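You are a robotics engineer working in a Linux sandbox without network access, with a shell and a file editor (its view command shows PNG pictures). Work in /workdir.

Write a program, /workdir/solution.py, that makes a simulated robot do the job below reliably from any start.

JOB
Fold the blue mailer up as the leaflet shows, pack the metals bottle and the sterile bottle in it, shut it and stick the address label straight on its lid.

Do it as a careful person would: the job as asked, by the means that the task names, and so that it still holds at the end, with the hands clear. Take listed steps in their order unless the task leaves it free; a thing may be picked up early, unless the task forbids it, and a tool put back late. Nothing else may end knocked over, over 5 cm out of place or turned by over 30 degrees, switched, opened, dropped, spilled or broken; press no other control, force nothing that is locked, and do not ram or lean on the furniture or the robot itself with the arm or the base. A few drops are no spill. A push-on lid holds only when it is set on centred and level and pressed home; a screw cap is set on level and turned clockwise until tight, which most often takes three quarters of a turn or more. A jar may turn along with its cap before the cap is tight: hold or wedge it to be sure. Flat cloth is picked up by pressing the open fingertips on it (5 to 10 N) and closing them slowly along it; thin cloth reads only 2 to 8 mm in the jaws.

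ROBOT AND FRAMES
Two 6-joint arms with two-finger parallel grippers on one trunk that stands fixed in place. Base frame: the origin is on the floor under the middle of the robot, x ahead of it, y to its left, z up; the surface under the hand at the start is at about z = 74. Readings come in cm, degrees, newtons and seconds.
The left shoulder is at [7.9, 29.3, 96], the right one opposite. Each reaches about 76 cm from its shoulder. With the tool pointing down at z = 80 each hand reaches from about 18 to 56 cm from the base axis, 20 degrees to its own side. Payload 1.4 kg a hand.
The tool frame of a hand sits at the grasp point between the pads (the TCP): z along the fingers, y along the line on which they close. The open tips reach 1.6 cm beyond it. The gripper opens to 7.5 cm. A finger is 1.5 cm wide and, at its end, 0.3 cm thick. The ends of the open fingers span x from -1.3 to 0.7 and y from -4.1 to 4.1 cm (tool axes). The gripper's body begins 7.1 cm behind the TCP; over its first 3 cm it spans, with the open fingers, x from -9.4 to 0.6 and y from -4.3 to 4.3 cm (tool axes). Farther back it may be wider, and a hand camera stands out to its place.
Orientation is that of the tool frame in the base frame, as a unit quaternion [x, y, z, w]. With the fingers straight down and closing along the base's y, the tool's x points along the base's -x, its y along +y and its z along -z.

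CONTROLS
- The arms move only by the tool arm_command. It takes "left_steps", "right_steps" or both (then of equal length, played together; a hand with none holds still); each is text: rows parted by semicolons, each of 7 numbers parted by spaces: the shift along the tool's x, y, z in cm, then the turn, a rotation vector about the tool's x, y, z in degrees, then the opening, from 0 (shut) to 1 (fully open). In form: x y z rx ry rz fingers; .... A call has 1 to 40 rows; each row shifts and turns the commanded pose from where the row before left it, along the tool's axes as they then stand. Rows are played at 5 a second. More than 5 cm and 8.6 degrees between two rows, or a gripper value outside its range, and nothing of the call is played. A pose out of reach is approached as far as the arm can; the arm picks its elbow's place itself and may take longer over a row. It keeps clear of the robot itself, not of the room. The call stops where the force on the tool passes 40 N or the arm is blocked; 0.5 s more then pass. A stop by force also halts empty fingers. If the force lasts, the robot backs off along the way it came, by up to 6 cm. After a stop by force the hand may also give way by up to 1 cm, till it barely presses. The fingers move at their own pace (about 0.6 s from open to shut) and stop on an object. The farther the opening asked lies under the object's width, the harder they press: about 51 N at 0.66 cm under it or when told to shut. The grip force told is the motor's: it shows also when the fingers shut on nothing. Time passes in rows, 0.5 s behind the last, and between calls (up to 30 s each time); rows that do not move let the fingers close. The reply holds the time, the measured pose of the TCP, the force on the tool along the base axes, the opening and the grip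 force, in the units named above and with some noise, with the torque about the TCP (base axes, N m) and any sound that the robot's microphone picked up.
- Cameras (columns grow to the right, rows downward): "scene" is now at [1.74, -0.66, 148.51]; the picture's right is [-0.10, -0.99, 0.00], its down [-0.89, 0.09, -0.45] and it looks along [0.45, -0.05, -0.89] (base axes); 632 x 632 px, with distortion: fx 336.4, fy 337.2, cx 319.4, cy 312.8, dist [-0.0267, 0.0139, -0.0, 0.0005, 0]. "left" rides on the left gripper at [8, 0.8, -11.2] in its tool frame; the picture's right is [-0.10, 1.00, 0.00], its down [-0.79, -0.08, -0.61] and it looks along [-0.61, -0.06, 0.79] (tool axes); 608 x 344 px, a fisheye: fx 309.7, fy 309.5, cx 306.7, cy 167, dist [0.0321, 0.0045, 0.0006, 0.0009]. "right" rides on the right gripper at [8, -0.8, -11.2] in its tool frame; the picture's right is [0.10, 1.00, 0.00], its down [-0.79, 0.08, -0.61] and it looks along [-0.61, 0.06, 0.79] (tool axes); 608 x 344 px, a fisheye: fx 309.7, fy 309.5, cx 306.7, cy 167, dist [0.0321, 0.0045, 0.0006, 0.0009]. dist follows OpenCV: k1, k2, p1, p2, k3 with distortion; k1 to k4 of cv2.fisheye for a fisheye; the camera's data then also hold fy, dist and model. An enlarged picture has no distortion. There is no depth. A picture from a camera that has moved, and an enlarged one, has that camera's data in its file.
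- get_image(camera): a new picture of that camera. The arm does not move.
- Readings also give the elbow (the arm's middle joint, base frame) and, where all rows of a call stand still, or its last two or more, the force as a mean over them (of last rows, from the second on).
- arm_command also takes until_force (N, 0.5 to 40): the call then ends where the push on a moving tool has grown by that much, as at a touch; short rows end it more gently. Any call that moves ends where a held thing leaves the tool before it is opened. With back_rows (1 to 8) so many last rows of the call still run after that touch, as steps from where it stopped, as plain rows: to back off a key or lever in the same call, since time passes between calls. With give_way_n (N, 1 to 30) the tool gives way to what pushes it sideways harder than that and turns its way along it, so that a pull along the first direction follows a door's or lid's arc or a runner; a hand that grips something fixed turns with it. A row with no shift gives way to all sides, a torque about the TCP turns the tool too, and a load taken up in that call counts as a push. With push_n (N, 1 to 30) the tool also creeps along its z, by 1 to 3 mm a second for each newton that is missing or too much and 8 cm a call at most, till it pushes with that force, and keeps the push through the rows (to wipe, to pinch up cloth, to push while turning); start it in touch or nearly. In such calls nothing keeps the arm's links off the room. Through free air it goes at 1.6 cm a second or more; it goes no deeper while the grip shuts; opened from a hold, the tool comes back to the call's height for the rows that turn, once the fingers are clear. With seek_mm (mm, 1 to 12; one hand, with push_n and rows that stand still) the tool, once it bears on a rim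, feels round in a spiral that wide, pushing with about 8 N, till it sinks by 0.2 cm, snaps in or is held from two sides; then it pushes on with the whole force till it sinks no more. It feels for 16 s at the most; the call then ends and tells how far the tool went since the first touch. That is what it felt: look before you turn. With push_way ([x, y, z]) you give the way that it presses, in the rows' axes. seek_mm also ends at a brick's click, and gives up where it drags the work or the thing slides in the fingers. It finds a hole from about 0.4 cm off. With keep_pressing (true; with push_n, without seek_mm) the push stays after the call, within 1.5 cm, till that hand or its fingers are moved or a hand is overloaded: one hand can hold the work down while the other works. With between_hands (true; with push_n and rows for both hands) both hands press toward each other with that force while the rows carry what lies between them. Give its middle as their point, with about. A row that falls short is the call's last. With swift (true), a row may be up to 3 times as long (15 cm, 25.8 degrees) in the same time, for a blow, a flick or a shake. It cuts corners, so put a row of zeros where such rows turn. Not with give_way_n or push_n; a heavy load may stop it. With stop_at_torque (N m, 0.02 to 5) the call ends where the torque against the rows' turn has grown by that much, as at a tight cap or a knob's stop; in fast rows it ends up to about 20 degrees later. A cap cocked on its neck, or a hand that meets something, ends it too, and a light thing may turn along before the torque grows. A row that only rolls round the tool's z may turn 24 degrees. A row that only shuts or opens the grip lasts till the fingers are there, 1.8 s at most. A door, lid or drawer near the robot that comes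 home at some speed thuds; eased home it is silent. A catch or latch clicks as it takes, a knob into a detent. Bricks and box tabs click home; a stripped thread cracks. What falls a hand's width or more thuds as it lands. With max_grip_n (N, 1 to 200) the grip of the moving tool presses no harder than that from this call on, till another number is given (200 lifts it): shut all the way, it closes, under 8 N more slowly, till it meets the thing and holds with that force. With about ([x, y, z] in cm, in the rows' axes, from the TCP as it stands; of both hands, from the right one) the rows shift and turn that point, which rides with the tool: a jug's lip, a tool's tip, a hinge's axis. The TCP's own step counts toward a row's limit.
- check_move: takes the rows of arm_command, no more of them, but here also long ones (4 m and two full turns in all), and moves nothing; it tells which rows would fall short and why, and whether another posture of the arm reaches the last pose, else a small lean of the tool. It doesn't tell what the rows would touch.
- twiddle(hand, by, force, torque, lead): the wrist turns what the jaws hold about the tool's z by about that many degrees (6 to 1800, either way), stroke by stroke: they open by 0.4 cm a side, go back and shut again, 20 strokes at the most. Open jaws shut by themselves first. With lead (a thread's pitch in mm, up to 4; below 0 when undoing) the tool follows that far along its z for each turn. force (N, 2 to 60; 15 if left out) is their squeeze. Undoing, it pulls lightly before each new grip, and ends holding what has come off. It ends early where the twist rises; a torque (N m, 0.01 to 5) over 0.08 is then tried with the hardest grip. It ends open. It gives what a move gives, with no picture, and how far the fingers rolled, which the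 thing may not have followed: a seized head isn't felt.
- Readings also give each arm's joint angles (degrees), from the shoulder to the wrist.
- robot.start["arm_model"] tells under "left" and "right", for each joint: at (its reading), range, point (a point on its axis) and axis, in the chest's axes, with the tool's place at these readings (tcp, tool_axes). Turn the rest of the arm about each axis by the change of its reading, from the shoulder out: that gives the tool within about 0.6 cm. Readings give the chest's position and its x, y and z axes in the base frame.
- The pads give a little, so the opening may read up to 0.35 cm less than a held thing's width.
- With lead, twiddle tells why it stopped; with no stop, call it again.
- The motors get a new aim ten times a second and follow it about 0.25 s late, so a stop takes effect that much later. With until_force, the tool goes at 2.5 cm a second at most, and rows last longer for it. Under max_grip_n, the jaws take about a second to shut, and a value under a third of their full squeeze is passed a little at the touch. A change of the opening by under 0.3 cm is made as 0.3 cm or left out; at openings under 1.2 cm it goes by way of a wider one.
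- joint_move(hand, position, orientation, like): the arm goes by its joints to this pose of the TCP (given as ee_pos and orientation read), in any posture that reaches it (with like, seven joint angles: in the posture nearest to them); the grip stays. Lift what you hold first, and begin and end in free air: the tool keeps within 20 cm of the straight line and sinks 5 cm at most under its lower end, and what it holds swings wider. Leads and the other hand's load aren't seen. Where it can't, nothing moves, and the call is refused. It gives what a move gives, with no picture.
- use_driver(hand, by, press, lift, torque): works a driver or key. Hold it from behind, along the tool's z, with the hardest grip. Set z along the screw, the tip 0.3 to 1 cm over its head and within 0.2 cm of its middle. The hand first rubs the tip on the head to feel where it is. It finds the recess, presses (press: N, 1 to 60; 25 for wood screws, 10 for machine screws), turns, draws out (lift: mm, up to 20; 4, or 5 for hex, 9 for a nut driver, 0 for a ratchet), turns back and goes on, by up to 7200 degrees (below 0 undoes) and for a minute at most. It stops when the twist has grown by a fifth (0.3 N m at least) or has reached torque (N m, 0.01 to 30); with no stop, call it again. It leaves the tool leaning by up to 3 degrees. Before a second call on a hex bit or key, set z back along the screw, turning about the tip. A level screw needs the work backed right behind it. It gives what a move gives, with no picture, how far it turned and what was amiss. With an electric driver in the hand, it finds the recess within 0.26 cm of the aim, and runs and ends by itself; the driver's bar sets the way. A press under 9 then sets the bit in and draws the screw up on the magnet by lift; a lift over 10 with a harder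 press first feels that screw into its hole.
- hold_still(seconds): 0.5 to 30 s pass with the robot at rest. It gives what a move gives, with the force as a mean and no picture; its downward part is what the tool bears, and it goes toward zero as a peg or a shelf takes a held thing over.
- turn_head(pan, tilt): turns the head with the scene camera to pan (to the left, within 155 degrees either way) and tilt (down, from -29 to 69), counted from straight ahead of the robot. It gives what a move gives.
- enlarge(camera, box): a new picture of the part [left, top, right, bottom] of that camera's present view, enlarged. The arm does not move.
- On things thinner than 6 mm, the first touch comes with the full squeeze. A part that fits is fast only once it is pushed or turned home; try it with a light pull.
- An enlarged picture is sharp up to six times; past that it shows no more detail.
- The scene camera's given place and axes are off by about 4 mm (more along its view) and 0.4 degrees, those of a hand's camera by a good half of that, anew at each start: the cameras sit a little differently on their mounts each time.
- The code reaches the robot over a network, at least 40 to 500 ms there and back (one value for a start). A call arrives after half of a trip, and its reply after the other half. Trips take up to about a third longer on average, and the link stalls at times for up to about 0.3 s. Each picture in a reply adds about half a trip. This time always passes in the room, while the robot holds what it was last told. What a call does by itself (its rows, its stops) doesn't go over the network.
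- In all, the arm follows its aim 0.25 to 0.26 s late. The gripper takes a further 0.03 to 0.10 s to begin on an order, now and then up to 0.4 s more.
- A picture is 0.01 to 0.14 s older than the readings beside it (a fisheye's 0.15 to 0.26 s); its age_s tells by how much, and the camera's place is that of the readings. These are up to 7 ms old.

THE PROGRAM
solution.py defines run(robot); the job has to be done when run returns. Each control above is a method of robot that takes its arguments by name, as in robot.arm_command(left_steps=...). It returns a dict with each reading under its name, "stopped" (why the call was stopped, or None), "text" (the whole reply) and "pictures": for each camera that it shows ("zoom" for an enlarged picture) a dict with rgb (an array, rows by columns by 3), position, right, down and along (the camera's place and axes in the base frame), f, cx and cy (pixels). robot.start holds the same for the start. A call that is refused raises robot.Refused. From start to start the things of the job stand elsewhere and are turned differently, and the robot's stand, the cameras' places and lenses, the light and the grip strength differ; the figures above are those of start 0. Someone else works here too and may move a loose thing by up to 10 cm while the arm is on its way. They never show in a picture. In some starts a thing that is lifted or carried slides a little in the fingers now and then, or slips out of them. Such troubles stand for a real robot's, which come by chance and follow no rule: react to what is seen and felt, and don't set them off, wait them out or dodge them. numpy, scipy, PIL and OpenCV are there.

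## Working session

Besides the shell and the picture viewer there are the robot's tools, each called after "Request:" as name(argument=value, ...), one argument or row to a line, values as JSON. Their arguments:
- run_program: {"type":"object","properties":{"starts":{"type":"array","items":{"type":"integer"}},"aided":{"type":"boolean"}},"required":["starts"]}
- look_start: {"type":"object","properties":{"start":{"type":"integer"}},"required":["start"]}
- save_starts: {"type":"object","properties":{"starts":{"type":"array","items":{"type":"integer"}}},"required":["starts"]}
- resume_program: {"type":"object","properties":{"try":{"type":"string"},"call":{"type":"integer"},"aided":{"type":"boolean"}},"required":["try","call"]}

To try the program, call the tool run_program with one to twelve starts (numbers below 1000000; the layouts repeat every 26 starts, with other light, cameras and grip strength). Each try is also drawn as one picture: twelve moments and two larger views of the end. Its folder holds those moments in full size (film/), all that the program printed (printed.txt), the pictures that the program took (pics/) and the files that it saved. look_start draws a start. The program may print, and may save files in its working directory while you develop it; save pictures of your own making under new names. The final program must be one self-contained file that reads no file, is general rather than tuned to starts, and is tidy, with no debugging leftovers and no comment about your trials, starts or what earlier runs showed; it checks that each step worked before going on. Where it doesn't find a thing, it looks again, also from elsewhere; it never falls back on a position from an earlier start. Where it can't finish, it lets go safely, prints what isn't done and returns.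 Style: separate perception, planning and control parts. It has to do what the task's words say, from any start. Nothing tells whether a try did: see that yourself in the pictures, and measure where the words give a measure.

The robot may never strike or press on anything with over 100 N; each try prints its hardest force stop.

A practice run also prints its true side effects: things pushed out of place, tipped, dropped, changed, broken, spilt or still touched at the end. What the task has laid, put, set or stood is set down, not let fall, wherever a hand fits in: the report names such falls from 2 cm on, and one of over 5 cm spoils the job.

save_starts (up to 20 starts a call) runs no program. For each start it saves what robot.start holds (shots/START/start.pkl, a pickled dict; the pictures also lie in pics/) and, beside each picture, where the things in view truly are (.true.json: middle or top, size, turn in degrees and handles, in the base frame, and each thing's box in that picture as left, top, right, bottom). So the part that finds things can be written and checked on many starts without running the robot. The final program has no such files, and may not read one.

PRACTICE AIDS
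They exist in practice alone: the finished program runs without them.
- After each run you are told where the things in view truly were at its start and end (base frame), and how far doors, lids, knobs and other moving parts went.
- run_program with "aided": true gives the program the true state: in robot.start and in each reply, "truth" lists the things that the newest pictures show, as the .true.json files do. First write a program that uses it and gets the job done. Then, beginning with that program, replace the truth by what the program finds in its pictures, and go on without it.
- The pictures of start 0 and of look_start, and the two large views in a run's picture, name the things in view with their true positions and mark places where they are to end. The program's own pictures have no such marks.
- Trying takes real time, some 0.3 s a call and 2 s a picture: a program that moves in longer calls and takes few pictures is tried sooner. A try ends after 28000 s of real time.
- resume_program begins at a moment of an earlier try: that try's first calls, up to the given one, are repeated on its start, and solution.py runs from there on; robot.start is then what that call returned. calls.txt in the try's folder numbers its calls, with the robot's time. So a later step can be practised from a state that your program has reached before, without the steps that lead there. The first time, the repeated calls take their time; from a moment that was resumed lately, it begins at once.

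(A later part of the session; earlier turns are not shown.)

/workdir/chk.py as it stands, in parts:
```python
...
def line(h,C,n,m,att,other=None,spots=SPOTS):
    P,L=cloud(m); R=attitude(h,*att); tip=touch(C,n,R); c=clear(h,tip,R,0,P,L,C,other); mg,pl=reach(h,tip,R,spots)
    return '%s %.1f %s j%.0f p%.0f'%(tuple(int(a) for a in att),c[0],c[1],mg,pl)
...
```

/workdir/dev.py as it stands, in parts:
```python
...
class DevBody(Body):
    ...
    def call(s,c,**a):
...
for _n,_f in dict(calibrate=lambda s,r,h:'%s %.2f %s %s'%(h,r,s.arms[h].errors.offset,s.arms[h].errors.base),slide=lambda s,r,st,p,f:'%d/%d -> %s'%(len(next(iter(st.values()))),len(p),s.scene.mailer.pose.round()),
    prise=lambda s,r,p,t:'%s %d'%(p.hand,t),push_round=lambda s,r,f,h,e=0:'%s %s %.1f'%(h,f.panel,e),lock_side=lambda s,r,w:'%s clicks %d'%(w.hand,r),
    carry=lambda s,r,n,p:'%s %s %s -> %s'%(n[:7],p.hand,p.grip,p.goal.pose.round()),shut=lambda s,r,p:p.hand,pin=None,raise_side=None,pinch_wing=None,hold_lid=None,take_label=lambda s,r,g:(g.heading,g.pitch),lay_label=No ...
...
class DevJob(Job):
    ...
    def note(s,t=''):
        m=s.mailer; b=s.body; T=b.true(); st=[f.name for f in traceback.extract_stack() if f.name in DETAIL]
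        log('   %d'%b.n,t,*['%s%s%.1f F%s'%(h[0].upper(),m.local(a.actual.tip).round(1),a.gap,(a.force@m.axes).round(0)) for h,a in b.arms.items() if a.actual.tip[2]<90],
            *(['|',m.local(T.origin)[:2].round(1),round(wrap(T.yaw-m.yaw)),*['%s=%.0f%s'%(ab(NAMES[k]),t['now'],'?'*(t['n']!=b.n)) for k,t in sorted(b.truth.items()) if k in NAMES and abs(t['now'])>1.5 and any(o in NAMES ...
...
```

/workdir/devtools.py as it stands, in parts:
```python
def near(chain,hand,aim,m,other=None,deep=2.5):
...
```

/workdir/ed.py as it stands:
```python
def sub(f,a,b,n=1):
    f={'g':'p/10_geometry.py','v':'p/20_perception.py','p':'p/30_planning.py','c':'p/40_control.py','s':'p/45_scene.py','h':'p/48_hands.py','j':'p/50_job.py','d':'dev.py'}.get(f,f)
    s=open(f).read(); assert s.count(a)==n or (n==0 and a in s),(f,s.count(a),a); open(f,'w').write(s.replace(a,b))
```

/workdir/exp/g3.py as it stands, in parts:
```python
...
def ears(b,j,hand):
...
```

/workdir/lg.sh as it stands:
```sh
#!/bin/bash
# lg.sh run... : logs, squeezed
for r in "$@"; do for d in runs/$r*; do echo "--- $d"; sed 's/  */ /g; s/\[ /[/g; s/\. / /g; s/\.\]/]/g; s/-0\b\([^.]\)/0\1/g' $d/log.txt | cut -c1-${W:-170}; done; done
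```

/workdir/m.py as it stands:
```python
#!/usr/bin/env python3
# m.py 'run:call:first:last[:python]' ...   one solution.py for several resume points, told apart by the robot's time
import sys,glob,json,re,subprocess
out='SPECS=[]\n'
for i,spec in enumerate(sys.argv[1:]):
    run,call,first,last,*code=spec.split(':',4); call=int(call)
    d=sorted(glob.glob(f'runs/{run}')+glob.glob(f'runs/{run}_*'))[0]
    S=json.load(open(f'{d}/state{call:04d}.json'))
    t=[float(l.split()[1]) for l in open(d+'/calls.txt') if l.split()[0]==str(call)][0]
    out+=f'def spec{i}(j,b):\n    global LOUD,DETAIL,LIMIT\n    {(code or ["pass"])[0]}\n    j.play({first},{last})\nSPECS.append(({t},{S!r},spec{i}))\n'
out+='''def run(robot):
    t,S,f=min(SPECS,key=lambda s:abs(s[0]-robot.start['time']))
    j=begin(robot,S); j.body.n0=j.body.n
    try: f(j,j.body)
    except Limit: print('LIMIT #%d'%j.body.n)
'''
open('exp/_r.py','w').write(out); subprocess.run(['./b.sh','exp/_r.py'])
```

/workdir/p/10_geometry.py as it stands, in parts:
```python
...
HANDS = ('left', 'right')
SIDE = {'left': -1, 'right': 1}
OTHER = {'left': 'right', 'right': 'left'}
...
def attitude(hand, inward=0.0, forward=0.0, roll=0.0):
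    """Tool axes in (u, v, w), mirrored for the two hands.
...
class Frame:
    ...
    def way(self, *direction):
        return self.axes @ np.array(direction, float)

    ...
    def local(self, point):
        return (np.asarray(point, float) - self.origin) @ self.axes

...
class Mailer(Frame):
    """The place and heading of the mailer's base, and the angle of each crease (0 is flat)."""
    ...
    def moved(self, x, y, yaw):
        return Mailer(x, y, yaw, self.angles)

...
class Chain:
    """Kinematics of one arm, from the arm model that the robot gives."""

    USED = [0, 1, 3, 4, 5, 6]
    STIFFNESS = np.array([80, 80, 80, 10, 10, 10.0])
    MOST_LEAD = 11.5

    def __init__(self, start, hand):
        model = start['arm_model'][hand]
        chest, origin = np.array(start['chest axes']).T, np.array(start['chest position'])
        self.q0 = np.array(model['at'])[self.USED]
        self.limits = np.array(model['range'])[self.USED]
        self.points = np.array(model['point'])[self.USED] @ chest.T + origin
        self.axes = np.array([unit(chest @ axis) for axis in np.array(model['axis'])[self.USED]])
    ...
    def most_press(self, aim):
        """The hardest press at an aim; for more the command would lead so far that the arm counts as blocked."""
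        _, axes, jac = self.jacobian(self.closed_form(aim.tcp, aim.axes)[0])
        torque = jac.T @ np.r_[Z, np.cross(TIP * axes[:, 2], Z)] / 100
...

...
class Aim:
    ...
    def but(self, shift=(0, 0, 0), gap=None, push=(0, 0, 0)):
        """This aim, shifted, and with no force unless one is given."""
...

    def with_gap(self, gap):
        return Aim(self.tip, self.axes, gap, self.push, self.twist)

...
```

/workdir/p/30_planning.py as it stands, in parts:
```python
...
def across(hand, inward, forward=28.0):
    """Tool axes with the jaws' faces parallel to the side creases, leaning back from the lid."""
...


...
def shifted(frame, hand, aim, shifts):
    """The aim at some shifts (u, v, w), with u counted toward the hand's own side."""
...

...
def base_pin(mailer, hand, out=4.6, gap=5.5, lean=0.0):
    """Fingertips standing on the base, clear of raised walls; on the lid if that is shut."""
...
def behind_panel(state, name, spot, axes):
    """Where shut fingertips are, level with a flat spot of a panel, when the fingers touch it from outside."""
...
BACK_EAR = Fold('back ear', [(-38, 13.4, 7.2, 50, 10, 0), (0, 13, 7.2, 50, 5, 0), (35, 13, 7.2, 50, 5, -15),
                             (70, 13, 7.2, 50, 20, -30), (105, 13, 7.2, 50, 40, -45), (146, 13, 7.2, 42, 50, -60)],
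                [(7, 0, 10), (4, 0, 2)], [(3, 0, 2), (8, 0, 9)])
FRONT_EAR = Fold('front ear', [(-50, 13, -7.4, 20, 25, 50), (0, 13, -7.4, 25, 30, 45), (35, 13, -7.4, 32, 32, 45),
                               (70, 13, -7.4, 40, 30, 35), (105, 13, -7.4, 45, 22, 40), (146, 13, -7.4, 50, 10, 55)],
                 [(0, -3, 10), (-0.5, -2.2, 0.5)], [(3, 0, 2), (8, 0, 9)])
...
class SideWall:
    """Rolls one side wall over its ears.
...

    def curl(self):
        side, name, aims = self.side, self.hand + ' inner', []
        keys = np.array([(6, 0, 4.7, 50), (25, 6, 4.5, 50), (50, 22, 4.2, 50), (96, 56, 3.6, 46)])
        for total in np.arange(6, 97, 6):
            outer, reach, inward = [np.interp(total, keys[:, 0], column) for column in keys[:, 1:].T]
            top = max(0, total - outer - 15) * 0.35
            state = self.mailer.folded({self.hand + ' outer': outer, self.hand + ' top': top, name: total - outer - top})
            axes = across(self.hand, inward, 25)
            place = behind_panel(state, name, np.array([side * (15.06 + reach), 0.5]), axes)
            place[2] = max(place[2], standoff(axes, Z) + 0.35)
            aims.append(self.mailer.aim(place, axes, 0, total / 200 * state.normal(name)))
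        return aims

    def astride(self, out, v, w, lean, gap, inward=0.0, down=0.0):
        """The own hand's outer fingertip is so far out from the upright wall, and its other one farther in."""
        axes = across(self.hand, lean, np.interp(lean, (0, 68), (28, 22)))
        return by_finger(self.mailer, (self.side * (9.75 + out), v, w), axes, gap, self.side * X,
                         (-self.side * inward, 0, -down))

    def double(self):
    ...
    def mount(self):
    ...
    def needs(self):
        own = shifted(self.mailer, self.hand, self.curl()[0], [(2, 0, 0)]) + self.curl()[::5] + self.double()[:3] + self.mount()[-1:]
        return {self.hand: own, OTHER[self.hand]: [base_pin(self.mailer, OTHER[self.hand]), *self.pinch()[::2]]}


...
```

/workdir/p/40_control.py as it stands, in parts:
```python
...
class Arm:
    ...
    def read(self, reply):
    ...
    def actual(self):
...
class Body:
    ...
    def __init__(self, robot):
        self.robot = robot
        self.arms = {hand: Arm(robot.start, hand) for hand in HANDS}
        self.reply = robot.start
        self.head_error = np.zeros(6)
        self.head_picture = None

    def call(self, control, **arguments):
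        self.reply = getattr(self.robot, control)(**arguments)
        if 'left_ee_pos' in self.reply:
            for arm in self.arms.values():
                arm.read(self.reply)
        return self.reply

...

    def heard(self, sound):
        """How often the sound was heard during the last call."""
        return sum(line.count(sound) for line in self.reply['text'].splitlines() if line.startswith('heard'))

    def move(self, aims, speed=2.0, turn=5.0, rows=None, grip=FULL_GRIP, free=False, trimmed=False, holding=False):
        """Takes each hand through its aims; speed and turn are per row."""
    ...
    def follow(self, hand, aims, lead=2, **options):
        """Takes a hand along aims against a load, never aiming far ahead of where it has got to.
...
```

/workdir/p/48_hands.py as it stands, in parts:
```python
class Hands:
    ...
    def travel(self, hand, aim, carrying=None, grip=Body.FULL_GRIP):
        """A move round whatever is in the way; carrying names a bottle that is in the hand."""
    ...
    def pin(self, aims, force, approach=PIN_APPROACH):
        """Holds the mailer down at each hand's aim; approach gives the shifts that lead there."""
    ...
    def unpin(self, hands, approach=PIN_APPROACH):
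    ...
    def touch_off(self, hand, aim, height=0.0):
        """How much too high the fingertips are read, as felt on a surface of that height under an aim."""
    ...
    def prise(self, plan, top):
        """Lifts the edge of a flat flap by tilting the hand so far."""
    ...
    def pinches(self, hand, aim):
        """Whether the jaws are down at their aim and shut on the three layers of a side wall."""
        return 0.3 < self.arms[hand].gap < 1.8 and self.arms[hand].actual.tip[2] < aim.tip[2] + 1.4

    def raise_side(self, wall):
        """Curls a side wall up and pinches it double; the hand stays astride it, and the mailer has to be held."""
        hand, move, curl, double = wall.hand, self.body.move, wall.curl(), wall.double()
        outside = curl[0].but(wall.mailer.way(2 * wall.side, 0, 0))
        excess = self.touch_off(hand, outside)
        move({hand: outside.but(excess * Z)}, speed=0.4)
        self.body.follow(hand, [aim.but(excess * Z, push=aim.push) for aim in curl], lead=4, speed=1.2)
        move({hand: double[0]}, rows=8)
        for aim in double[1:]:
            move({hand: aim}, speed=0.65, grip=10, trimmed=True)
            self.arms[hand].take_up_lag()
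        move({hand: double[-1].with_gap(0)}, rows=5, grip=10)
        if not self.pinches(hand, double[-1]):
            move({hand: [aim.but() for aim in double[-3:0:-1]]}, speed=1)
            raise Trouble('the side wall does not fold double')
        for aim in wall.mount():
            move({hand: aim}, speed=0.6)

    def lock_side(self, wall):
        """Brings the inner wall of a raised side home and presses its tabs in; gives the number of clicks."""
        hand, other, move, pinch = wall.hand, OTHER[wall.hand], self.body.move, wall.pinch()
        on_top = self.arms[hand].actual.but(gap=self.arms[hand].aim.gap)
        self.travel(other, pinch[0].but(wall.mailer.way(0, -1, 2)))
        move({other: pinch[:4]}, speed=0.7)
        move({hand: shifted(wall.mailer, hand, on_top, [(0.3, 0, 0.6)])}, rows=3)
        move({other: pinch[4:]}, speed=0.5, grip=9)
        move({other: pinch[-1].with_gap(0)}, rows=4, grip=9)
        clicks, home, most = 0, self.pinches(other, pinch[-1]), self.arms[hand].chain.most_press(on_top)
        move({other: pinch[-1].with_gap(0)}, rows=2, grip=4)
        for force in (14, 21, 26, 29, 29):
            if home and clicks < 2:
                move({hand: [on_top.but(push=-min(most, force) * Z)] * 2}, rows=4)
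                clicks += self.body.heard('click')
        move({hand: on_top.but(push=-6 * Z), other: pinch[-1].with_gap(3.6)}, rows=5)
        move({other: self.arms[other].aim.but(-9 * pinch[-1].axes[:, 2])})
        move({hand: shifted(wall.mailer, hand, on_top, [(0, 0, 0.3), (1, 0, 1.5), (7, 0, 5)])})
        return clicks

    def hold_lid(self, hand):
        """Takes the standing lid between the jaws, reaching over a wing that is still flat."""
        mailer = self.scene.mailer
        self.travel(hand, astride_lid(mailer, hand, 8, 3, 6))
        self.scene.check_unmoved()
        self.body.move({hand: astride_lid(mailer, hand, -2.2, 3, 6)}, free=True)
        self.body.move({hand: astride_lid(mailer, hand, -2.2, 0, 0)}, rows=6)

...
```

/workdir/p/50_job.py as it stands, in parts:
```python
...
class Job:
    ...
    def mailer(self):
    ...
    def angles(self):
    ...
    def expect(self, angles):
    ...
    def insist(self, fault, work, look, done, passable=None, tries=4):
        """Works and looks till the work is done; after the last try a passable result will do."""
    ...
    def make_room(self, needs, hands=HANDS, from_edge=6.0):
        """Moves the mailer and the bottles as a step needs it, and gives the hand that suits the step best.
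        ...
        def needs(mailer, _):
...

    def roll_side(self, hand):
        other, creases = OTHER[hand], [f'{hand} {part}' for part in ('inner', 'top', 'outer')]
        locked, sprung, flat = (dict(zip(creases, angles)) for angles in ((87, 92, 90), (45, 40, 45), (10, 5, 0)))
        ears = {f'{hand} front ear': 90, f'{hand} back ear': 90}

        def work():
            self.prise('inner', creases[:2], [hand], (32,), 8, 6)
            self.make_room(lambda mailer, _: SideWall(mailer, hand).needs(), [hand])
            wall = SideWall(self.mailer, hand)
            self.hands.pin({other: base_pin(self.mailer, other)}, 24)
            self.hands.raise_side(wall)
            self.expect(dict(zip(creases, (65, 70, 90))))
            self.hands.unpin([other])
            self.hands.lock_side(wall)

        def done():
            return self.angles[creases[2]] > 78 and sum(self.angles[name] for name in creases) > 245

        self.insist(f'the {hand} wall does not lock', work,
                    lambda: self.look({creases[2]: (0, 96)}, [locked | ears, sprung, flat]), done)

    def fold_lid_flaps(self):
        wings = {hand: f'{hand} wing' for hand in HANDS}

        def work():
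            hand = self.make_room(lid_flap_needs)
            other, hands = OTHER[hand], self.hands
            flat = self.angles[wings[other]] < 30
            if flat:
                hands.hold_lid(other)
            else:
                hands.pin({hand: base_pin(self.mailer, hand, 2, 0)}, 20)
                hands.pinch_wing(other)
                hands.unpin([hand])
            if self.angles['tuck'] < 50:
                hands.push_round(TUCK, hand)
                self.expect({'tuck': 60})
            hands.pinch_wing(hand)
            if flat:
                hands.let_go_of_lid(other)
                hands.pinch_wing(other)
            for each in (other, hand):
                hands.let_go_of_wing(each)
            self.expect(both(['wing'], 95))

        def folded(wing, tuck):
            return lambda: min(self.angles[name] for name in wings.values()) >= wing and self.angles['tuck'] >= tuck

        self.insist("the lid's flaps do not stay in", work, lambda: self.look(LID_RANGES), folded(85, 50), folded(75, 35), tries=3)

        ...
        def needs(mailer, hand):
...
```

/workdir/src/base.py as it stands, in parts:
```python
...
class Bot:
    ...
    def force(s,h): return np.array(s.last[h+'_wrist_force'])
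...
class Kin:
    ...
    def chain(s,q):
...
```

```bash
cd /workdir && cat > /tmp/e.py <<'EOF'
exec(open('ed.py').read())
sub('p','''        keys = np.array([(6, 0, 4.7, 50), (25, 6, 4.5, 50), (50, 22, 4.2, 50), (96, 56, 3.6, 46)])
''','''        keys = np.array([(6, 0, 4.4, 50), (18, 3, 3.6, 50), (50, 22, 3.6, 50), (96, 56, 3.6, 46)])
''')
sub('d',"""'%s%s%.1f F%s'%(h[0].upper(),m.local(a.actual.tip).round(1),a.gap,(a.force@m.axes).round(0))""","""'%s%s%.1f/%.0f F%s'%(h[0].upper(),m.local(a.actual.tip).round(1),a.gap,a.grip,(a.force@m.axes).round(0))""")
EOF
python3 /tmp/e.py
./m.py "100_start4:556:5:5:DETAIL=('raise_side','lock_side',); j.on=('right',); j.prise=lambda *a:0; j.make_room=lambda *a:0; j.roll_sides=lambda:j.roll_side('right'); LIMIT=56"
```

```text
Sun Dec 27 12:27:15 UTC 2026
```

Request:
resume_program(
  try="100_start4",
  call=556,
  aided=true,
)

```text
start 4: the program ran to its end; ended at 1294 s after 60 calls; force stops 0; side effects: kit mailer is still touched; kit mailer right inner is still touched; picture: runs/101_start4/film.png
truly, at the start (base frame, cm): blue mailer middle [49.1, -1.5, 74.1], turned -63.0 degrees; metals bottle middle [40.4, 31.6, 75.7], turned -50.0 degrees; blue mailer inside top [49.5, -1.3, 74.2], turned -63.0 degrees; sterile bottle middle [60.6, 31.9, 75.7], turned -68.0 degrees; address label middle [36.5, -35.7, 81.5], turned -75.0 degrees; blue mailer left front ear middle [37.0, 5.4, 74.1], turned to -0.0 degrees (shut 90.0, open 0.0); blue mailer left inner wall middle [41.1, 14.1, 74.1], turned to 0.0 degrees (shut 90.0, open 0.0); blue mailer left wall top middle [42.3, 11.7, 74.1], turned to -0.0 degrees (shut 90.0, open 0.0); blue mailer left outer wall middle [43.6, 9.3, 74.1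], turned to 0.0 degrees (shut 90.0, open 0.0); blue mailer left back ear middle [50.6, 12.4, 74.1], turned to 0.0 degrees (shut 90.0, open 0.0); blue mailer front wall middle [42.2, -5.0, 74.1], turned to 0.0 degrees (shut 90.0, open 0.0); blue mailer right front ear middle [47.6, -15.3, 74.1], turned to -0.0 degrees (shut 90.0, open 0.0); blue mailer back wall middle [56.1, 2.1, 74.1], turned to 0.0 degrees (shut 90.0, open 0.0); blue mailer left lid wing middle [58.2, 15.1, 74.1], turned to 0.0 degrees (shut 90.0, open 0.0); label feeder middle [40.6, -34.6, 77.7], turned -75.0 degrees; blue mailer right outer wall middle [54.6, -12.2, 74.1], turned to -0.0 degrees (shut 90.0, open 0.0)
truly, at the end (base frame, cm): blue mailer middle [39.0, 8.5, 74.1], turned -89.0 degrees; metals bottle middle [34.0, 52.5, 75.7], turned -60.0 degrees; blue mailer inside top [39.4, 8.5, 74.2], turned -89.0 degrees; sterile bottle middle [45.3, 51.9, 75.7], turned -89.0 degrees; address label middle [36.5, -35.7, 81.5], turned -75.0 degrees; blue mailer right inner wall middle [39.4, -7.5, 77.8], turned to 38.4 degrees (shut 90.0, open 0.0); blue mailer left inner wall middle [38.8, 17.6, 76.7], turned to 91.5 degrees (shut 90.0, open 0.0); blue mailer left front ear middle [35.7, 17.8, 76.5], turned to 89.4 degrees (shut 90.0, open 0.0); blue mailer left outer wall middle [38.8, 18.1, 76.6], turned to 89.4 degrees (shut 90.0, open 0.0); blue mailer right wall top middle [39.4, -6.1, 75.6], turned to 6.6 degrees (shut 90.0, open 0.0); blue mailer left wall top middle [38.8, 17.9, 79.1], turned to 87.7 degrees (shut 90.0, open 0.0); blue mailer front wall middle [33.6, 8.4, 76.6], turned to 87.5 degrees (shut 90.0, open 0.0); blue mailer left back ear middle [41.8, 18.0, 76.5], turned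 to 89.4 degrees (shut 90.0, open 0.0); blue mailer right outer wall middle [39.3, -3.5, 74.8], turned to 16.2 degrees (shut 90.0, open 0.0); blue mailer back wall middle [44.4, 8.7, 76.6], turned to 88.5 degrees (shut 90.0, open 0.0); blue mailer right back ear middle [42.4, -1.3, 76.5], turned to 76.3 degrees (shut 90.0, open 0.0)
truly, parts that move: blue mailer left front ear turns from 90 (shut) to 0 (open) degrees: -0 at the start, -0 to 90.7 on the way, 89.4 at the end; blue mailer left inner wall turns from 90 (shut) to 0 (open) degrees: 0 at the start, 0 to 127.6 on the way, 91.5 at the end; blue mailer left wall top turns from 90 (shut) to 0 (open) degrees: -0 at the start, -0 to 89.5 on the way, 87.7 at the end; blue mailer left outer wall turns from 90 (shut) to 0 (open) degrees: 0 at the start, 0 to 90.6 on the way, 89.4 at the end; blue mailer left back ear turns from 90 (shut) to 0 (open) degrees: 0 at the start, 0 to 93.7 on the way, 89.4 at the end; blue mailer front wall turns from 90 (shut) to 0 (open) degrees: 0 at the start, 0 to 91.5 on the way, 87.5 at the end; blue mailer right front ear turns from 90 (shut) to 0 (open) degrees: -0 at the start, -0 to 99.2 on the way, 82.5 at the end; blue mailer back wall turns from 90 (shut) to 0 (open) degrees: 0 at the start, 0 to 91.6 on the way, 88.5 at the end
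LIMIT #616
```

```bash
cd /workdir; W=200 ./lg.sh 101 | sed 's/RW=[-0-9]*?* //; /raise/d' | awk '{ if (NR<28) sub(/L\[[^]]*\][^ ]* F\[[^]]*\]/,""); print }'
```

```text
--- runs/101_start4
== 5 rolling the side walls
 567  R[21.4 0.5 6.4]0.0/37 F[0 0 3] | [0 -0.1] -1 RBE=76? RFE=82? RI=17
 568  R[21.5 0.5 1.6]0.0/38 F[0 -2 3] | [0 -0.1] -1 RBE=76? RFE=82? RI=17
 569  R[21.6 0.7 0.3]0.0/36 F[5 -4 10] | [0 -0.1] -1 RBE=76? RFE=82? RI=17
 570  R[21.5 0.7 1.5]0.0/37 F[0 1 -3] | [0 -0.1] -1 RBE=76? RFE=82? RI=17
 571  R[21.7 0.6 0.5]0.0/37 F[1 -2 3] | [0 -0.1] -1 RBE=76? RFE=82? RI=17
 572  R[18.8 1 2.1]0.0/37 F[0 2 -4] | [0 -0.1] -1 RBE=76 RFE=82? RI=24 RO=4 RT=2
 573  R[17.1 0.4 5 ]0.0/37 F[2 0 -3] | [0 -0.1] -1 RBE=76 RFE=82? RI=35 RO=16 RT=8
 574  R[14.7 0.3 7.2]0.0/37 F[1 -1 -3] | [0 -0.1] -1 RBE=76? RFE=82? RI=54 RO=22 RT=14
 575  R[12.3 0.3 8.3]0.0/38 F[0 -1 -4] | [0 -0.1] -1 RBE=76 RFE=83 RI=24 RO=22? RT=14?
 576  R[14.8 0.6 5.7]7.5/0 F[-1 0 1] | [0 -0.1] -1 RBE=76 RFE=83? RI=24 RO=4
 577  R[12.3 0 6 ]7.5/0 F[0 1 2] | [0 -0.1] -1 RBE=76 RFE=83 RI=24 RO=4
 578  R[10 -0.7 5.3]6.2/0 F[0 1 3] | [0 -0.1] -1 RBE=76 RFE=83 RI=24 RO=4
 579  R[9.4 -0.8 4.7]5.0/0 F[2 -2 3] | [0 -0.1] -1 RBE=76 RFE=83 RI=24 RO=4
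 580  R[9.1 -1.3 3.7]4.4/0 F[1 0 -4] | [0 -0.1] -1 RBE=76 RFE=83 RI=24 RO=4
 581  R[9 -1.9 3.1]3.4/0 F[3 -2 0] | [0 -0.1] -1 RBE=76 RFE=83 RI=24? RO=4
 582  R[9.2 -1.8 2.2]1.9/0 F[4 -2 1] | [0 -0.1] -1 RBE=76 RFE=83 RI=24 RO=4
 583  R[9.2 -1.6 2 ]1.2/0 F[4 -3 1] | [0 -0.1] -1 RBE=76 RFE=83 RI=24 RO=4
 584  R[9.3 -1.9 2 ]0.4/11 F[-4 3 0] | [0 -0.1] -1 RBE=76 RFE=89 RI=24? RO=4
 585  R[8.4 -1.4 3.1]2.0/0 F[-4 2 -1] | [0 -0.1] -1 RBE=76 RFE=95 RI=24? RO=4
 586  R[7.4 -1 4 ]3.6/0 F[-3 2 -3] | [0 -0.1] -1 RBE=76 RFE=99 RI=24? RO=4
 587  R[7.7 -0.3 4.7]4.3/0 F[-1 -2 2] | [0 -0.1] -1 RBE=84 RFE=97 RI=24? RO=4
 588  R[8.4 0.9 5.7]3.6/0 F[-1 -3 6] | [0 -0.1] -1 RBE=77 RFE=83 RI=24? RO=4
 589  R[8.2 0.7 5.5]3.5/0 F[5 -7 12] | [0 -0.1] -1 RBE=79 RFE=83 RI=24? RO=3
 590  R[8 0.7 5.7]3.5/0 F[2 -5 14] | [0 -0.1] -1 RBE=80 RFE=83 RI=24? RO=3
 592  R[8.1 0.7 5.7]3.5/0 F[1 -4 14] | [0 -0.1] 0 RBE=80 RFE=83 RI=24 RO=3
 593 L[8.9 -2.3 4.4]3.6/0 F[-2 -4 7] R[8.4 1.6 5.5]3.4/0 F[5 -2 13] | [0.2 0.5] 1 RBE=80 RFE=83 RI=24 RO=9
 594 L[9.1 -2.1 4.4]3.6/0 F[-2 -3 6] R[8.9 1.7 5.6]3.6/0 F[1 6 -8] | [0.3 0.6] 1 RBE=71 RFE=82 RI=24 RO=6
 595 L[9.6 -1.8 3.5]1.4/0 F[-7 -5 6] R[9.1 1.9 5.7]3.6/0 F[2 5 -8] | [0.4 0.6] 2 RBE=71 RFE=82 RI=24 RO=6
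 596 L[9.6 -1.8 3.5]0.3/12 F[-2 -3 5] R[9 1.6 6 ]3.6/0 F[2 4 -6] | [0.4 0.5] 2 RBE=71 RFE=89 RI=24 RO=6
 597 L[9.6 -1.9 3.3]0.3/7 F[-1 -3 6] R[9 1.6 6 ]3.6/0 F[2 4 -6] | [0.3 0.5] 2 RBE=71 RFE=89 RI=24 RO=6
 598 L[8.4 -2.2 2.4]3.5/0 F[-3 -2 4] R[9.1 1.9 5.7]3.5/0 F[8 -2 11] | [0 0.6] 2 RBE=68 RFE=83 RI=24
 599 L[8.5 -6.2 10.4]3.6/0 F[3 3 -2] R[8.4 1.5 5.7]3.6/0 F[1 -1 8] | [-0.2 0.3] 3 RBE=75 RFE=83 RI=24 RO=2
 600 L[8.4 -6.2 10.4]3.6/0 F[2 3 -1] R[15 0.7 10.9]3.6/0 F[-1 2 -4] | [-0.3 0 ] 2 RBE=75 RFE=82 RI=24 RO=2
 lock_side#591-600 right clicks 0
 look#603 (39.1 8.7 -89)d[0.1 0.2]+0 ov0.95 RO=2 RT=0(10) RI=24(15)
 610 L[-3.9 0.4 1.3]5.5/0 F[1 0 18] R[21.5 0.3 6.4]0.0/39 F[0 0 2] | [0.2 -0.1] 0 RBE=75? RFE=82? RI=24 RO=2?
 611 L[-3.9 0.4 1.3]5.5/0 F[0 0 18] R[21.7 0.6 1.5]0.0/39 F[0 -2 3] | [0.2 -0.1] 0 RBE=75? RFE=82? RI=24 RO=3
 612 L[-3.9 0.4 1.3]5.5/0 F[0 0 16] R[21.6 0.4 0.3]0.0/39 F[0 -3 8] | [0.2 -0.1] 0 RBE=75? RFE=82? RI=24 RO=3
 613 L[-3.9 0.4 1.3]5.5/0 F[0 0 18] R[21.4 0.6 1.6]0.0/39 F[0 2 -3] | [0.2 -0.1] 0 RBE=75? RFE=82? RI=24 RO=3
 614 L[-3.9 0.4 1.3]5.5/0 F[-1 0 18] R[21.7 0.5 0.6]0.0/40 F[0 -1 2] | [0.2 -0.1] 0 RBE=75? RFE=82? RI=24 RO=3
 615 L[-3.9 0.4 1.3]5.5/0 F[0 0 18] R[18.6 0.7 2.2]0.0/39 F[0 2 -4] | [0.2 -0.1] 0 RBE=75 RFE=82? RI=28 RO=4 RT=2
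 616 L[-3.9 0.3 1.3]5.5/0 F[0 0 18] R[17.1 0.4 4.9]0.0/39 F[1 0 -3] | [0.2 -0.1] 0 RBE=76 RFE=82? RI=38 RO=16 RT=7
```

```bash
cd /workdir && cat > t33.py <<'EOF'
exec(open('off.py').read()); exec(open('devtools.py').read())
for x,y in((39,1),(41,10)):
  for hand in HANDS:
    m0=Mailer(x,y,-90,{'front':88,'back':86})
    for nm,F,keys in(('back',BACK_EAR,[(146,13,7.2,42,50,-60),(162,13,7.2,42,50,-60),(162,13,7.2,36,52,-65),(162,13,7.4,30,50,-60)]),('front',FRONT_EAR,[(146,13,-7.4,50,10,55),(162,13,-7.4,50,10,55),(162,13,-7.6,42,5,60),(162,13,-7.6,35,0,70)])):
      for a,u,v,*l in keys:
        name=F.name(hand); st=m0.folded({name:a}|({hand+' back ear':88} if nm=='front' else {hand+' front ear':-40})); ax=attitude(hand,*l)
        aim=m0.aim(behind_panel(st,name,np.array([SIDE[hand]*u,v]),ax),ax,0)
        print(x,y,hand,nm,a,l,m0.local(aim.tip),near(CH[hand],hand,aim,st),'|',near(CH[hand],hand,aim,st.moved(0,90,0),(CH[OTHER[hand]],base_pin(m0,OTHER[hand]))))
EOF
python3 t33.py | head -24
```

```text
39 1 left back 146 [42, 50, -60] [-6.5  3.1  2.1] 1.7 body/Louter j24 | 2.3 table j24
39 1 left back 162 [42, 50, -60] [-6.   3.9  2.1] 1.1 finger/Lback ear j25 | 2.3 table j25
39 1 left back 162 [36, 52, -65] [-6.   3.9  2.1] 1.5 finger/Lwing j22 | 2.5 table j22
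39 1 left back 162 [30, 50, -60] [-6.   3.9  2.3] 1.0 finger/Lwing j29 | 3.3 table j29
39 1 left front 146 [50, 10, 55] [-6.5 -3.   2.3] 0.6 finger/front j42 | 2.3 arm/table j42
39 1 left front 162 [50, 10, 55] [-6.  -3.8  2.2] -0.1 finger/front j40 | 2.3 arm/table j40
39 1 left front 162 [42, 5, 60] [-6.  -3.8  2.4] 0.1 finger/Lfront ear j41 | 2.7 body/otherarm j41
39 1 left front 162 [35, 0, 70] [-6.  -3.9  2.4] 0.2 finger/Lfront ear j44 | 2.1 body/otherarm j44
39 1 right back 146 [42, 50, -60] [6.5 3.1 2.1] 1.7 body/Router j24 | 2.3 table j24
39 1 right back 162 [42, 50, -60] [6.  3.9 2.1] 1.1 finger/Rback ear j25 | 2.3 table j25
39 1 right back 162 [36, 52, -65] [6.  3.9 2.1] 1.5 finger/Rwing j22 | 2.5 table j22
39 1 right back 162 [30, 50, -60] [6.  3.9 2.3] 1.0 finger/Rwing j30 | 3.3 table j30
39 1 right front 146 [50, 10, 55] [ 6.5 -3.   2.3] 0.6 finger/front j42 | 2.3 arm/table j42
39 1 right front 162 [50, 10, 55] [ 6.  -3.8  2.2] -0.1 finger/front j40 | 2.3 arm/table j40
39 1 right front 162 [42, 5, 60] [ 6.  -3.8  2.4] 0.1 finger/Rfront ear j41 | 2.7 body/otherarm j41
39 1 right front 162 [35, 0, 70] [ 6.  -3.9  2.4] 0.2 finger/Rfront ear j44 | 2.1 body/otherarm j44
41 10 left back 146 [42, 50, -60] [-6.5  3.1  2.1] 1.7 body/Louter j37 | 2.3 table j37
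41 10 left back 162 [42, 50, -60] [-6.   3.9  2.1] 1.1 finger/Lback ear j38 | 2.3 table j38
41 10 left back 162 [36, 52, -65] [-6.   3.9  2.1] 1.5 finger/Lwing j31 | 2.5 table j31
41 10 left back 162 [30, 50, -60] [-6.   3.9  2.3] 1.0 finger/Lwing j33 | 3.3 table j33
41 10 left front 146 [50, 10, 55] [-6.5 -3.   2.3] 0.6 finger/front j39 | 2.3 arm/table j39
41 10 left front 162 [50, 10, 55] [-6.  -3.8  2.2] -0.1 finger/front j39 | 2.3 arm/table j39
41 10 left front 162 [42, 5, 60] [-6.  -3.8  2.4] 0.1 finger/Lfront ear j47 | 2.7 body/otherarm j47
41 10 left front 162 [35, 0, 70] [-6.  -3.9  2.4] 0.2 finger/Lfront ear j52 | 2.1 body/otherarm j52
```

```bash
cd /workdir && cat > /tmp/e.py <<'EOF'
exec(open('ed.py').read())
s=open('p/30_planning.py').read(); a=s.index('    def curl(self):'); b=s.index('    def astride(self, out')
open('p/30_planning.py','w').write(s[:a]+'''    def _behind(self, keys):
        return [self.mailer.aim((self.side * u, 0.5, w), across(self.hand, lean, 25), 0, (-self.side * inward, 0, up))
                for u, w, lean, inward, up in keys]

    def wedge(self):
        """Shut fingers slide under the inner wall, and push the outer one up against the ears."""
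        return self._behind([(21.5, 0.7, 52, 0, 0), (19.6, 0.7, 52, 0, 0), (18.2, 0.7, 52, 0.3, 0.2), (16.8, 0.8, 52, 0.6, 0.4),
                             (15.5, 1, 52, 0.8, 0.6), (14.4, 1.3, 52, 0.8, 0.8), (13.5, 1.9, 52, 0.8, 1), (12.6, 2.6, 52, 1, 1),
                             (11.6, 3.3, 50, 1.2, 0.7), (10.6, 3.6, 48, 1.4, 0.3)])

    def climb(self):
        """They then slide up till they are behind the inner wall."""
        return self._behind([(11.3, 5.6, 47, 0.8, 0), (12.2, 8.1, 46, 0.3, 0)])

'''+s[b:])
sub('p','''        own = shifted(self.mailer, self.hand, self.curl()[0], [(2, 0, 0)]) + self.curl()[::5] + self.double()[:3] + self.mount()[-1:]
''','''        own = self.wedge()[::3] + self.climb()[1:] + self.double()[:3] + self.mount()[-1:]
''')
sub('h','''        hand, move, curl, double = wall.hand, self.body.move, wall.curl(), wall.double()
        outside = curl[0].but(wall.mailer.way(2 * wall.side, 0, 0))
        excess = self.touch_off(hand, outside)
        move({hand: outside.but(excess * Z)}, speed=0.4)
        self.body.follow(hand, [aim.but(excess * Z, push=aim.push) for aim in curl], lead=4, speed=1.2)
''','''        hand, move, wedge, double = wall.hand, self.body.move, wall.wedge(), wall.double()
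        excess = self.touch_off(hand, wedge[0])
        move({hand: wedge[0].but(excess * Z)}, speed=0.4)
        self.body.follow(hand, [aim.but(excess * Z, push=aim.push) for aim in wedge], lead=2, speed=1)
        move({hand: wall.climb()}, speed=1)
''')
sub('h','0.3 < self.arms[hand].gap < 1.8','0.47 < self.arms[hand].gap < 1.8')
sub('p','(146, 13, 7.2, 42, 50, -60)','(150, 13, 7.2, 42, 50, -60)')
sub('p','(146, 13, -7.4, 50, 10, 55)','(150, 13, -7.5, 46, 8, 58)')
EOF
python3 /tmp/e.py
./m.py "100_start4:556:5:5:DETAIL=('raise_side','lock_side',); j.on=('right',); j.prise=lambda *a:0; j.make_room=lambda *a:0; j.roll_sides=lambda:j.roll_side('right'); LIMIT=56"
```

```text
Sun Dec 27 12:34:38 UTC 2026
```

Request:
resume_program(
  try="100_start4",
  call=556,
  aided=true,
)

```text
start 4: the program ran to its end; ended at 1294 s after 60 calls; force stops 0; side effects: kit mailer is still touched; picture: runs/102_start4/film.png
truly, at the start (base frame, cm): blue mailer middle [49.1, -1.5, 74.1], turned -63.0 degrees; metals bottle middle [40.4, 31.6, 75.7], turned -50.0 degrees; blue mailer inside top [49.5, -1.3, 74.2], turned -63.0 degrees; sterile bottle middle [60.6, 31.9, 75.7], turned -68.0 degrees; address label middle [36.5, -35.7, 81.5], turned -75.0 degrees; blue mailer left front ear middle [37.0, 5.4, 74.1], turned to -0.0 degrees (shut 90.0, open 0.0); blue mailer left inner wall middle [41.1, 14.1, 74.1], turned to 0.0 degrees (shut 90.0, open 0.0); blue mailer left wall top middle [42.3, 11.7, 74.1], turned to -0.0 degrees (shut 90.0, open 0.0); blue mailer left outer wall middle [43.6, 9.3, 74.1], turned to 0.0 degrees (shut 90.0, open 0.0); blue mailer left back ear middle [50.6, 12.4, 74.1], turned to 0.0 degrees (shut 90.0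, open 0.0); blue mailer front wall middle [42.2, -5.0, 74.1], turned to 0.0 degrees (shut 90.0, open 0.0); blue mailer right front ear middle [47.6, -15.3, 74.1], turned to -0.0 degrees (shut 90.0, open 0.0); blue mailer back wall middle [56.1, 2.1, 74.1], turned to 0.0 degrees (shut 90.0, open 0.0); blue mailer left lid wing middle [58.2, 15.1, 74.1], turned to 0.0 degrees (shut 90.0, open 0.0); label feeder middle [40.6, -34.6, 77.7], turned -75.0 degrees; blue mailer right outer wall middle [54.6, -12.2, 74.1], turned to -0.0 degrees (shut 90.0, open 0.0)
truly, at the end (base frame, cm): blue mailer middle [38.9, 8.3, 74.1], turned -89.0 degrees; metals bottle middle [34.0, 52.5, 75.7], turned -60.0 degrees; blue mailer inside top [39.3, 8.3, 74.2], turned -89.0 degrees; sterile bottle middle [45.3, 51.9, 75.7], turned -89.0 degrees; address label middle [36.5, -35.7, 81.5], turned -75.0 degrees; blue mailer left inner wall middle [38.8, 17.4, 76.7], turned to 91.3 degrees (shut 90.0, open 0.0); blue mailer left outer wall middle [38.8, 17.9, 76.6], turned to 89.4 degrees (shut 90.0, open 0.0); blue mailer front wall middle [33.6, 8.2, 76.6], turned to 89.4 degrees (shut 90.0, open 0.0); blue mailer left wall top middle [38.8, 17.7, 79.1], turned to 87.8 degrees (shut 90.0, open 0.0); blue mailer back wall middle [44.3, 8.4, 76.6], turned to 89.4 degrees (shut 90.0, open 0.0); blue mailer lid middle [44.4, 8.4, 84.3], turned to -0.4 degrees (shut 90.0, open 0.0); blue mailer left lid wing middle [43.8, 18.9, 84.5], turned to 15.2 degrees (shut 90.0, open 0.0); blue mailer right outer wall middle [39.1, -1.3, 76.6], turned to 89.4 degrees (shut 90.0, open 0.0); blue mailer right front ear middle [36.0, -1.1, 76.5], turned to 89.5 degrees (shut 90.0, open 0.0); blue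 mailer right inner wall middle [39.1, -0.8, 76.7], turned to 92.2 degrees (shut 90.0, open 0.0); blue mailer right wall top middle [39.1, -1.1, 79.1], turned to 86.9 degrees (shut 90.0, open 0.0)
truly, parts that move: blue mailer left front ear turns from 90 (shut) to 0 (open) degrees: -0 at the start, -0 to -0 on the way, -0 at the end; blue mailer left inner wall turns from 90 (shut) to 0 (open) degrees: 0 at the start, 0 to 91.3 on the way, 91.3 at the end; blue mailer left wall top turns from 90 (shut) to 0 (open) degrees: -0 at the start, -0 to 88.1 on the way, 87.8 at the end; blue mailer left outer wall turns from 90 (shut) to 0 (open) degrees: 0 at the start, 0 to 89.4 on the way, 89.4 at the end; blue mailer left back ear turns from 90 (shut) to 0 (open) degrees: 0 at the start, 0 to 0 on the way, 0 at the end; blue mailer front wall turns from 90 (shut) to 0 (open) degrees: 0 at the start, 0 to 89.7 on the way, 89.4 at the end; blue mailer right front ear turns from 90 (shut) to 0 (open) degrees: -0 at the start, -0 to 90.1 on the way, 89.5 at the end; blue mailer back wall turns from 90 (shut) to 0 (open) degrees: 0 at the start, 0 to 89.4 on the way, 89.4 at the end
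LIMIT #616
```

```bash
cd /workdir; W=200 ./lg.sh 102 | sed 's/RW=[-0-9]*?* //; /raise/d' | awk '{ if (NR<28) sub(/L\[[^]]*\][^ ]* F\[[^]]*\]/,""); if (NR>6) print }'
```

```text
 571  R[21.4 0.5 0.8]0.0/37 F[-1 -2 3] | [0 -0.1] -1 RBE=76 RFE=82? RI=17
 572  R[18.3 0.7 0.7]0.0/37 F[1 -1 3] | [0 -0.1] -1 RBE=76 RFE=82 RI=23 RT=2
 573  R[15.4 0.8 1.4]0.0/37 F[1 -1 -3] | [0 -0.1] -1 RBE=76 RFE=82 RI=35 RO=10 RT=8
 574  R[14.2 0.6 1.4]0.0/37 F[4 0 -3] | [0 -0.1] -1 RBE=76 RFE=82 RI=32 RO=21 RT=7
 575  R[12.3 0.6 2.5]0.0/38 F[2 0 -3] | [0 -0.1] -1 RBE=84 RFE=86 RI=21 RO=46 RT=2
 576  R[10.2 0.2 3.7]0.0/37 F[1 0 -4] | [0 -0.1] -1 RBE=89 RFE=89 RI=21 RO=85
 577  R[12.1 0.4 8.2]0.0/38 F[-1 0 -3] | [0 -0.1] -1 RBE=87 RFE=88 RI=21 RO=68
 578  R[14.8 0.7 5.7]7.5/0 F[-1 0 2] | [0 -0.1] -1 RBE=87 RFE=88 RI=25 RO=64 RT=3
 579  R[12.3 0.1 6 ]7.5/0 F[1 1 2] | [0 -0.1] -1 RBE=88 RFE=89 RI=26 RO=78 RT=4
 580  R[10.2 -0.6 5.2]6.3/0 F[1 0 2] | [0 -0.1] -1 RBE=90 RFE=90 RI=26 RO=90 RT=4
 581  R[9.2 -0.6 4.9]5.1/0 F[3 -2 4] | [0 -0.1] -1 RBE=90 RFE=90 RI=41 RO=90 RT=13
 582  R[8.2 -0.8 4.6]4.4/0 F[1 0 -1] | [0 -0.1] -1 RBE=90 RFE=90 RI=65 RO=90 RT=21
 583  R[8.6 -1.7 3.3]3.2/1 F[2 -2 2] | [0 -0.1] -1 RBE=89 RFE=89 RI=112 RO=84 RT=17
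 584  R[8.9 -2 2.2]2.0/1 F[1 -1 3] | [0 -0.1] -1 RBE=90 RFE=90 RI=140 RO=90 RT=19
 585  R[9.1 -1.9 2.1]1.1/2 F[2 -4 4] | [0 -0.1] -1 RBE=90 RFE=90 RI=132 RO=90 RT=37
 586  R[9.1 -2 1.9]1.0/10 F[-2 1 5] | [0 -0.1] -1 RBE=90 RFE=90 RI=130 RO=90 RT=44
 587  R[8.8 -1.8 2.8]2.0/1 F[-4 1 -2] | [0 -0.1] -1 RBE=89 RFE=89 RI=124 RO=89 RT=28
 588  R[8.2 -1.4 3.4]3.6/1 F[-2 2 -1] | [0 -0.1] -1 RBE=90 RFE=90 RI=98 RO=90 RT=23
 589  R[8.3 -0.1 4 ]4.3/1 F[0 -1 2] | [0 -0.1] 0 RBE=90 RFE=90 RI=76 RO=90 RT=20
 590  R[9.1 1.5 4.4]3.5/0 F[2 -2 3] | [0 -0.1] 0 RBE=89 RFE=89 RI=76 RO=88 RT=20
 591  R[9 1.5 3.7]3.5/2 F[3 -2 7] | [0 -0.1] 0 RBE=89 RFE=89 RI=91 RO=86 RT=25
 592 L[-4.1 0.2 1.3]5.5/0 F[0 1 18] R[8.8 1.5 3.9]3.6/4 F[2 -2 10] | [0 -0.1] 0 RBE=89 RFE=89 RI=91 RO=86 RT=31
 594 L[8.7 -3 10.9]4.9/0 F[-2 -1 -1] R[8.8 1.5 3.8]3.6/4 F[2 -2 10] | [-0.1 -0.1] -1 RBE=89 RFE=89 RI=91 RO=85 RT=36
 595 L[8.8 -1.7 3.9]3.6/0 F[-1 -1 2] R[8.8 1.5 3.8]3.6/5 F[1 -2 10] | [-0.1 -0.1] -1 RBE=89 RFE=89 RI=107 RO=86 RT=34
 596 L[8.8 -1.7 3.9]3.6/0 F[0 0 3] R[9.2 1.6 4.4]3.5/0 F[0 1 -3] | [0 -0.5] 3 RBE=89 RFE=89 RI=109 RO=86 RT=29
 597 L[9.5 -1.2 3.2]1.1/8 F[-3 -2 3] R[9.3 1.6 4.5]3.5/0 F[-1 2 -3] | [0.4 0 ] 3 RBE=90 RFE=90 RI=131 RO=91 RT=41
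 598 L[9.5 -1.5 3.3]0.7/51 F[-2 -3 5] R[9.3 1.6 4.5]3.5/0 F[-1 2 -3] | [0.3 -0.1] 2 RBE=90 RFE=90 RI=128 RO=91 RT=52
 599 L[9.5 -1.6 3.2]0.7/7 F[0 1 4] R[9.3 1.6 4.5]3.5/0 F[0 1 -4] | [0.3 -0.2] 2 RBE=90 RFE=90 RI=125 RO=90 RT=54
 600 L[9.5 -1.6 3.1]0.8/8 F[1 2 2] R[8.8 1.6 4 ]3.7/9 F[2 -1 18] | [0.2 -0.2] 2 RBE=90 RFE=90 RI=103 RO=90 RT=77
 STOP 601 stopped in row 8 (right hand): the arm was blocked; the commanded pose is now the measured one
 SOUND 601 heard: click, click
 601 L[9.4 -1.5 3.1]0.8/7 F[-1 -1 3] R[8.6 2 4.9]3.6/4 F[1 -1 2] | [0.3 -0.2] 2 RBE=90 RFE=90 RI=92 RO=90 RT=88
 !lock_side#593-601: stopped in row 8 (right hand): the arm was blocked; the commanded pose is now th
 look#608 (39.0 8.4 -89)d[0.1 0.1]0 ov0.97 LFE=0(90) LBE=0(90) RO=90 RT=87(35) RI=92(44)
 615 L[-3.7 0.1 1.2]5.5/0 F[0 0 20] R[21.7 0.1 5.8]0.0/39 F[0 1 2] | [0.1 -0.1] 0 RBE=90? RFE=90 RI=92 RO=89 RT=87
 616 L[-3.7 0.1 1.2]5.5/0 F[0 0 20] R[21.6 0.1 1.3]0.0/39 F[1 -1 2] | [0.1 -0.1] 0 RBE=90? RFE=90 RI=92 RO=89 RT=87
```

```bash
cd /workdir && cat > /tmp/e.py <<'EOF'
exec(open('ed.py').read())
s=open('p/48_hands.py').read(); a=s.index('    def lock_side'); b=s.index('    def hold_lid')
open('p/48_hands.py','w').write(s[:a]+'''    def lock_side(self, wall, clicked):
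        """Brings the inner wall of a raised side home and presses on it till its tabs have clicked."""
        hand, other, move, pinch = wall.hand, OTHER[wall.hand], self.body.move, wall.pinch()
        on_top = self.arms[hand].actual.but(gap=self.arms[hand].aim.gap)
        self.travel(other, pinch[0].but(wall.mailer.way(0, -1, 2)))
        move({other: pinch[:4]}, speed=0.7)
        move({hand: shifted(wall.mailer, hand, on_top, [(0.3, 0, 0.6)])}, rows=3)
        move({other: pinch[4:]}, speed=0.5, grip=9)
        move({other: pinch[-1].with_gap(0)}, rows=4, grip=9)
        if self.pinches(other, pinch[-1]):
            move({other: self.arms[other].actual.but(gap=0, push=-6 * Z)}, rows=3, grip=4)
            for force in (14, 20, 25, 29):
                if not clicked():
                    press = min(force, self.arms[hand].chain.most_press(on_top))
                    with contextlib.suppress(Stopped):
                        move({hand: [on_top.but(push=-press * Z)] * 2}, rows=4)
        move({hand: on_top.but(push=-4 * Z), other: pinch[-1].with_gap(3.6)}, rows=5)
        move({other: self.arms[other].aim.but(-9 * pinch[-1].axes[:, 2])})
        move({hand: shifted(wall.mailer, hand, on_top, [(0, 0, 0.3), (1, 0, 1.5), (7, 0, 5)])})

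'''+s[b:])
sub('c','''    def heard(self, sound):
        """How often the sound was heard during the last call."""
        return sum(line.count(sound) for line in self.reply['text'].splitlines() if line.startswith('heard'))

''','')
sub('c','''        self.head_picture = None

''','''        self.head_picture = None
        self.clicks = 0

''')
sub('c','''        if 'left_ee_pos' in self.reply:
''','''        self.clicks += sum(line.count('click') for line in self.reply['text'].splitlines() if line.startswith('heard'))
        if 'left_ee_pos' in self.reply:
''')
sub('g','MOST_LEAD = 11.5','MOST_LEAD = 10.8')
sub('p','self.double()[:3] + self.mount()[-1:]','self.double()[:3] + [self.mount()[-1].but(push=-20 * Z)]')
s=open('p/50_job.py').read(); a=s.index('    def roll_side(self'); b=s.index('    def fold_lid_flaps')
open('p/50_job.py','w').write(s[:a]+'''    def roll_side(self, hand):
        """A side wall is locked when both its tabs have clicked and it stays upright."""
        other, creases = OTHER[hand], [f'{hand} {part}' for part in ('inner', 'top', 'outer')]
        locked, sprung, flat = (dict(zip(creases, angles)) for angles in ((87, 92, 90), (70, 30, 50), (20, 3, 0)))
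        locked |= {f'{hand} front ear': 90, f'{hand} back ear': 90}
        clicks = self.body.clicks

        def clicked():
            return self.body.clicks >= clicks + 2

        def upright():
            return self.angles[creases[2]] > 80

        def work():
            self.prise('inner', creases[:2], [hand], (33, 37), 8, 6)
            self.make_room(lambda mailer, _: SideWall(mailer, hand).needs(), [hand])
            wall = SideWall(self.mailer, hand)
            self.hands.pin({other: base_pin(self.mailer, other)}, 20)
            self.hands.raise_side(wall)
            self.expect(dict(zip(creases, (80, 40, 90))))
            self.hands.unpin([other])
            self.hands.lock_side(wall, clicked)

        def look():
            self.look({creases[2]: (0, 96)}, [locked, sprung, flat])
            if upright():
                self.expect(locked)

        self.insist(f'the {hand} wall does not lock', work, look, lambda: clicked() and upright(), upright)

'''+s[b:])
sub('d',"lock_side=lambda s,r,w:'%s clicks %d'%(w.hand,r)","lock_side=lambda s,r,w,c:'%s clicks %d'%(w.hand,s.body.clicks)")
EOF
python3 /tmp/e.py
./m.py "100_start4:556:5:9:j.roll_sides=lambda:j.roll_side('right')" "086_start20:168:3:9" "086_start7:344:4:9"
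```

```text
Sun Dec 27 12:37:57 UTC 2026
```

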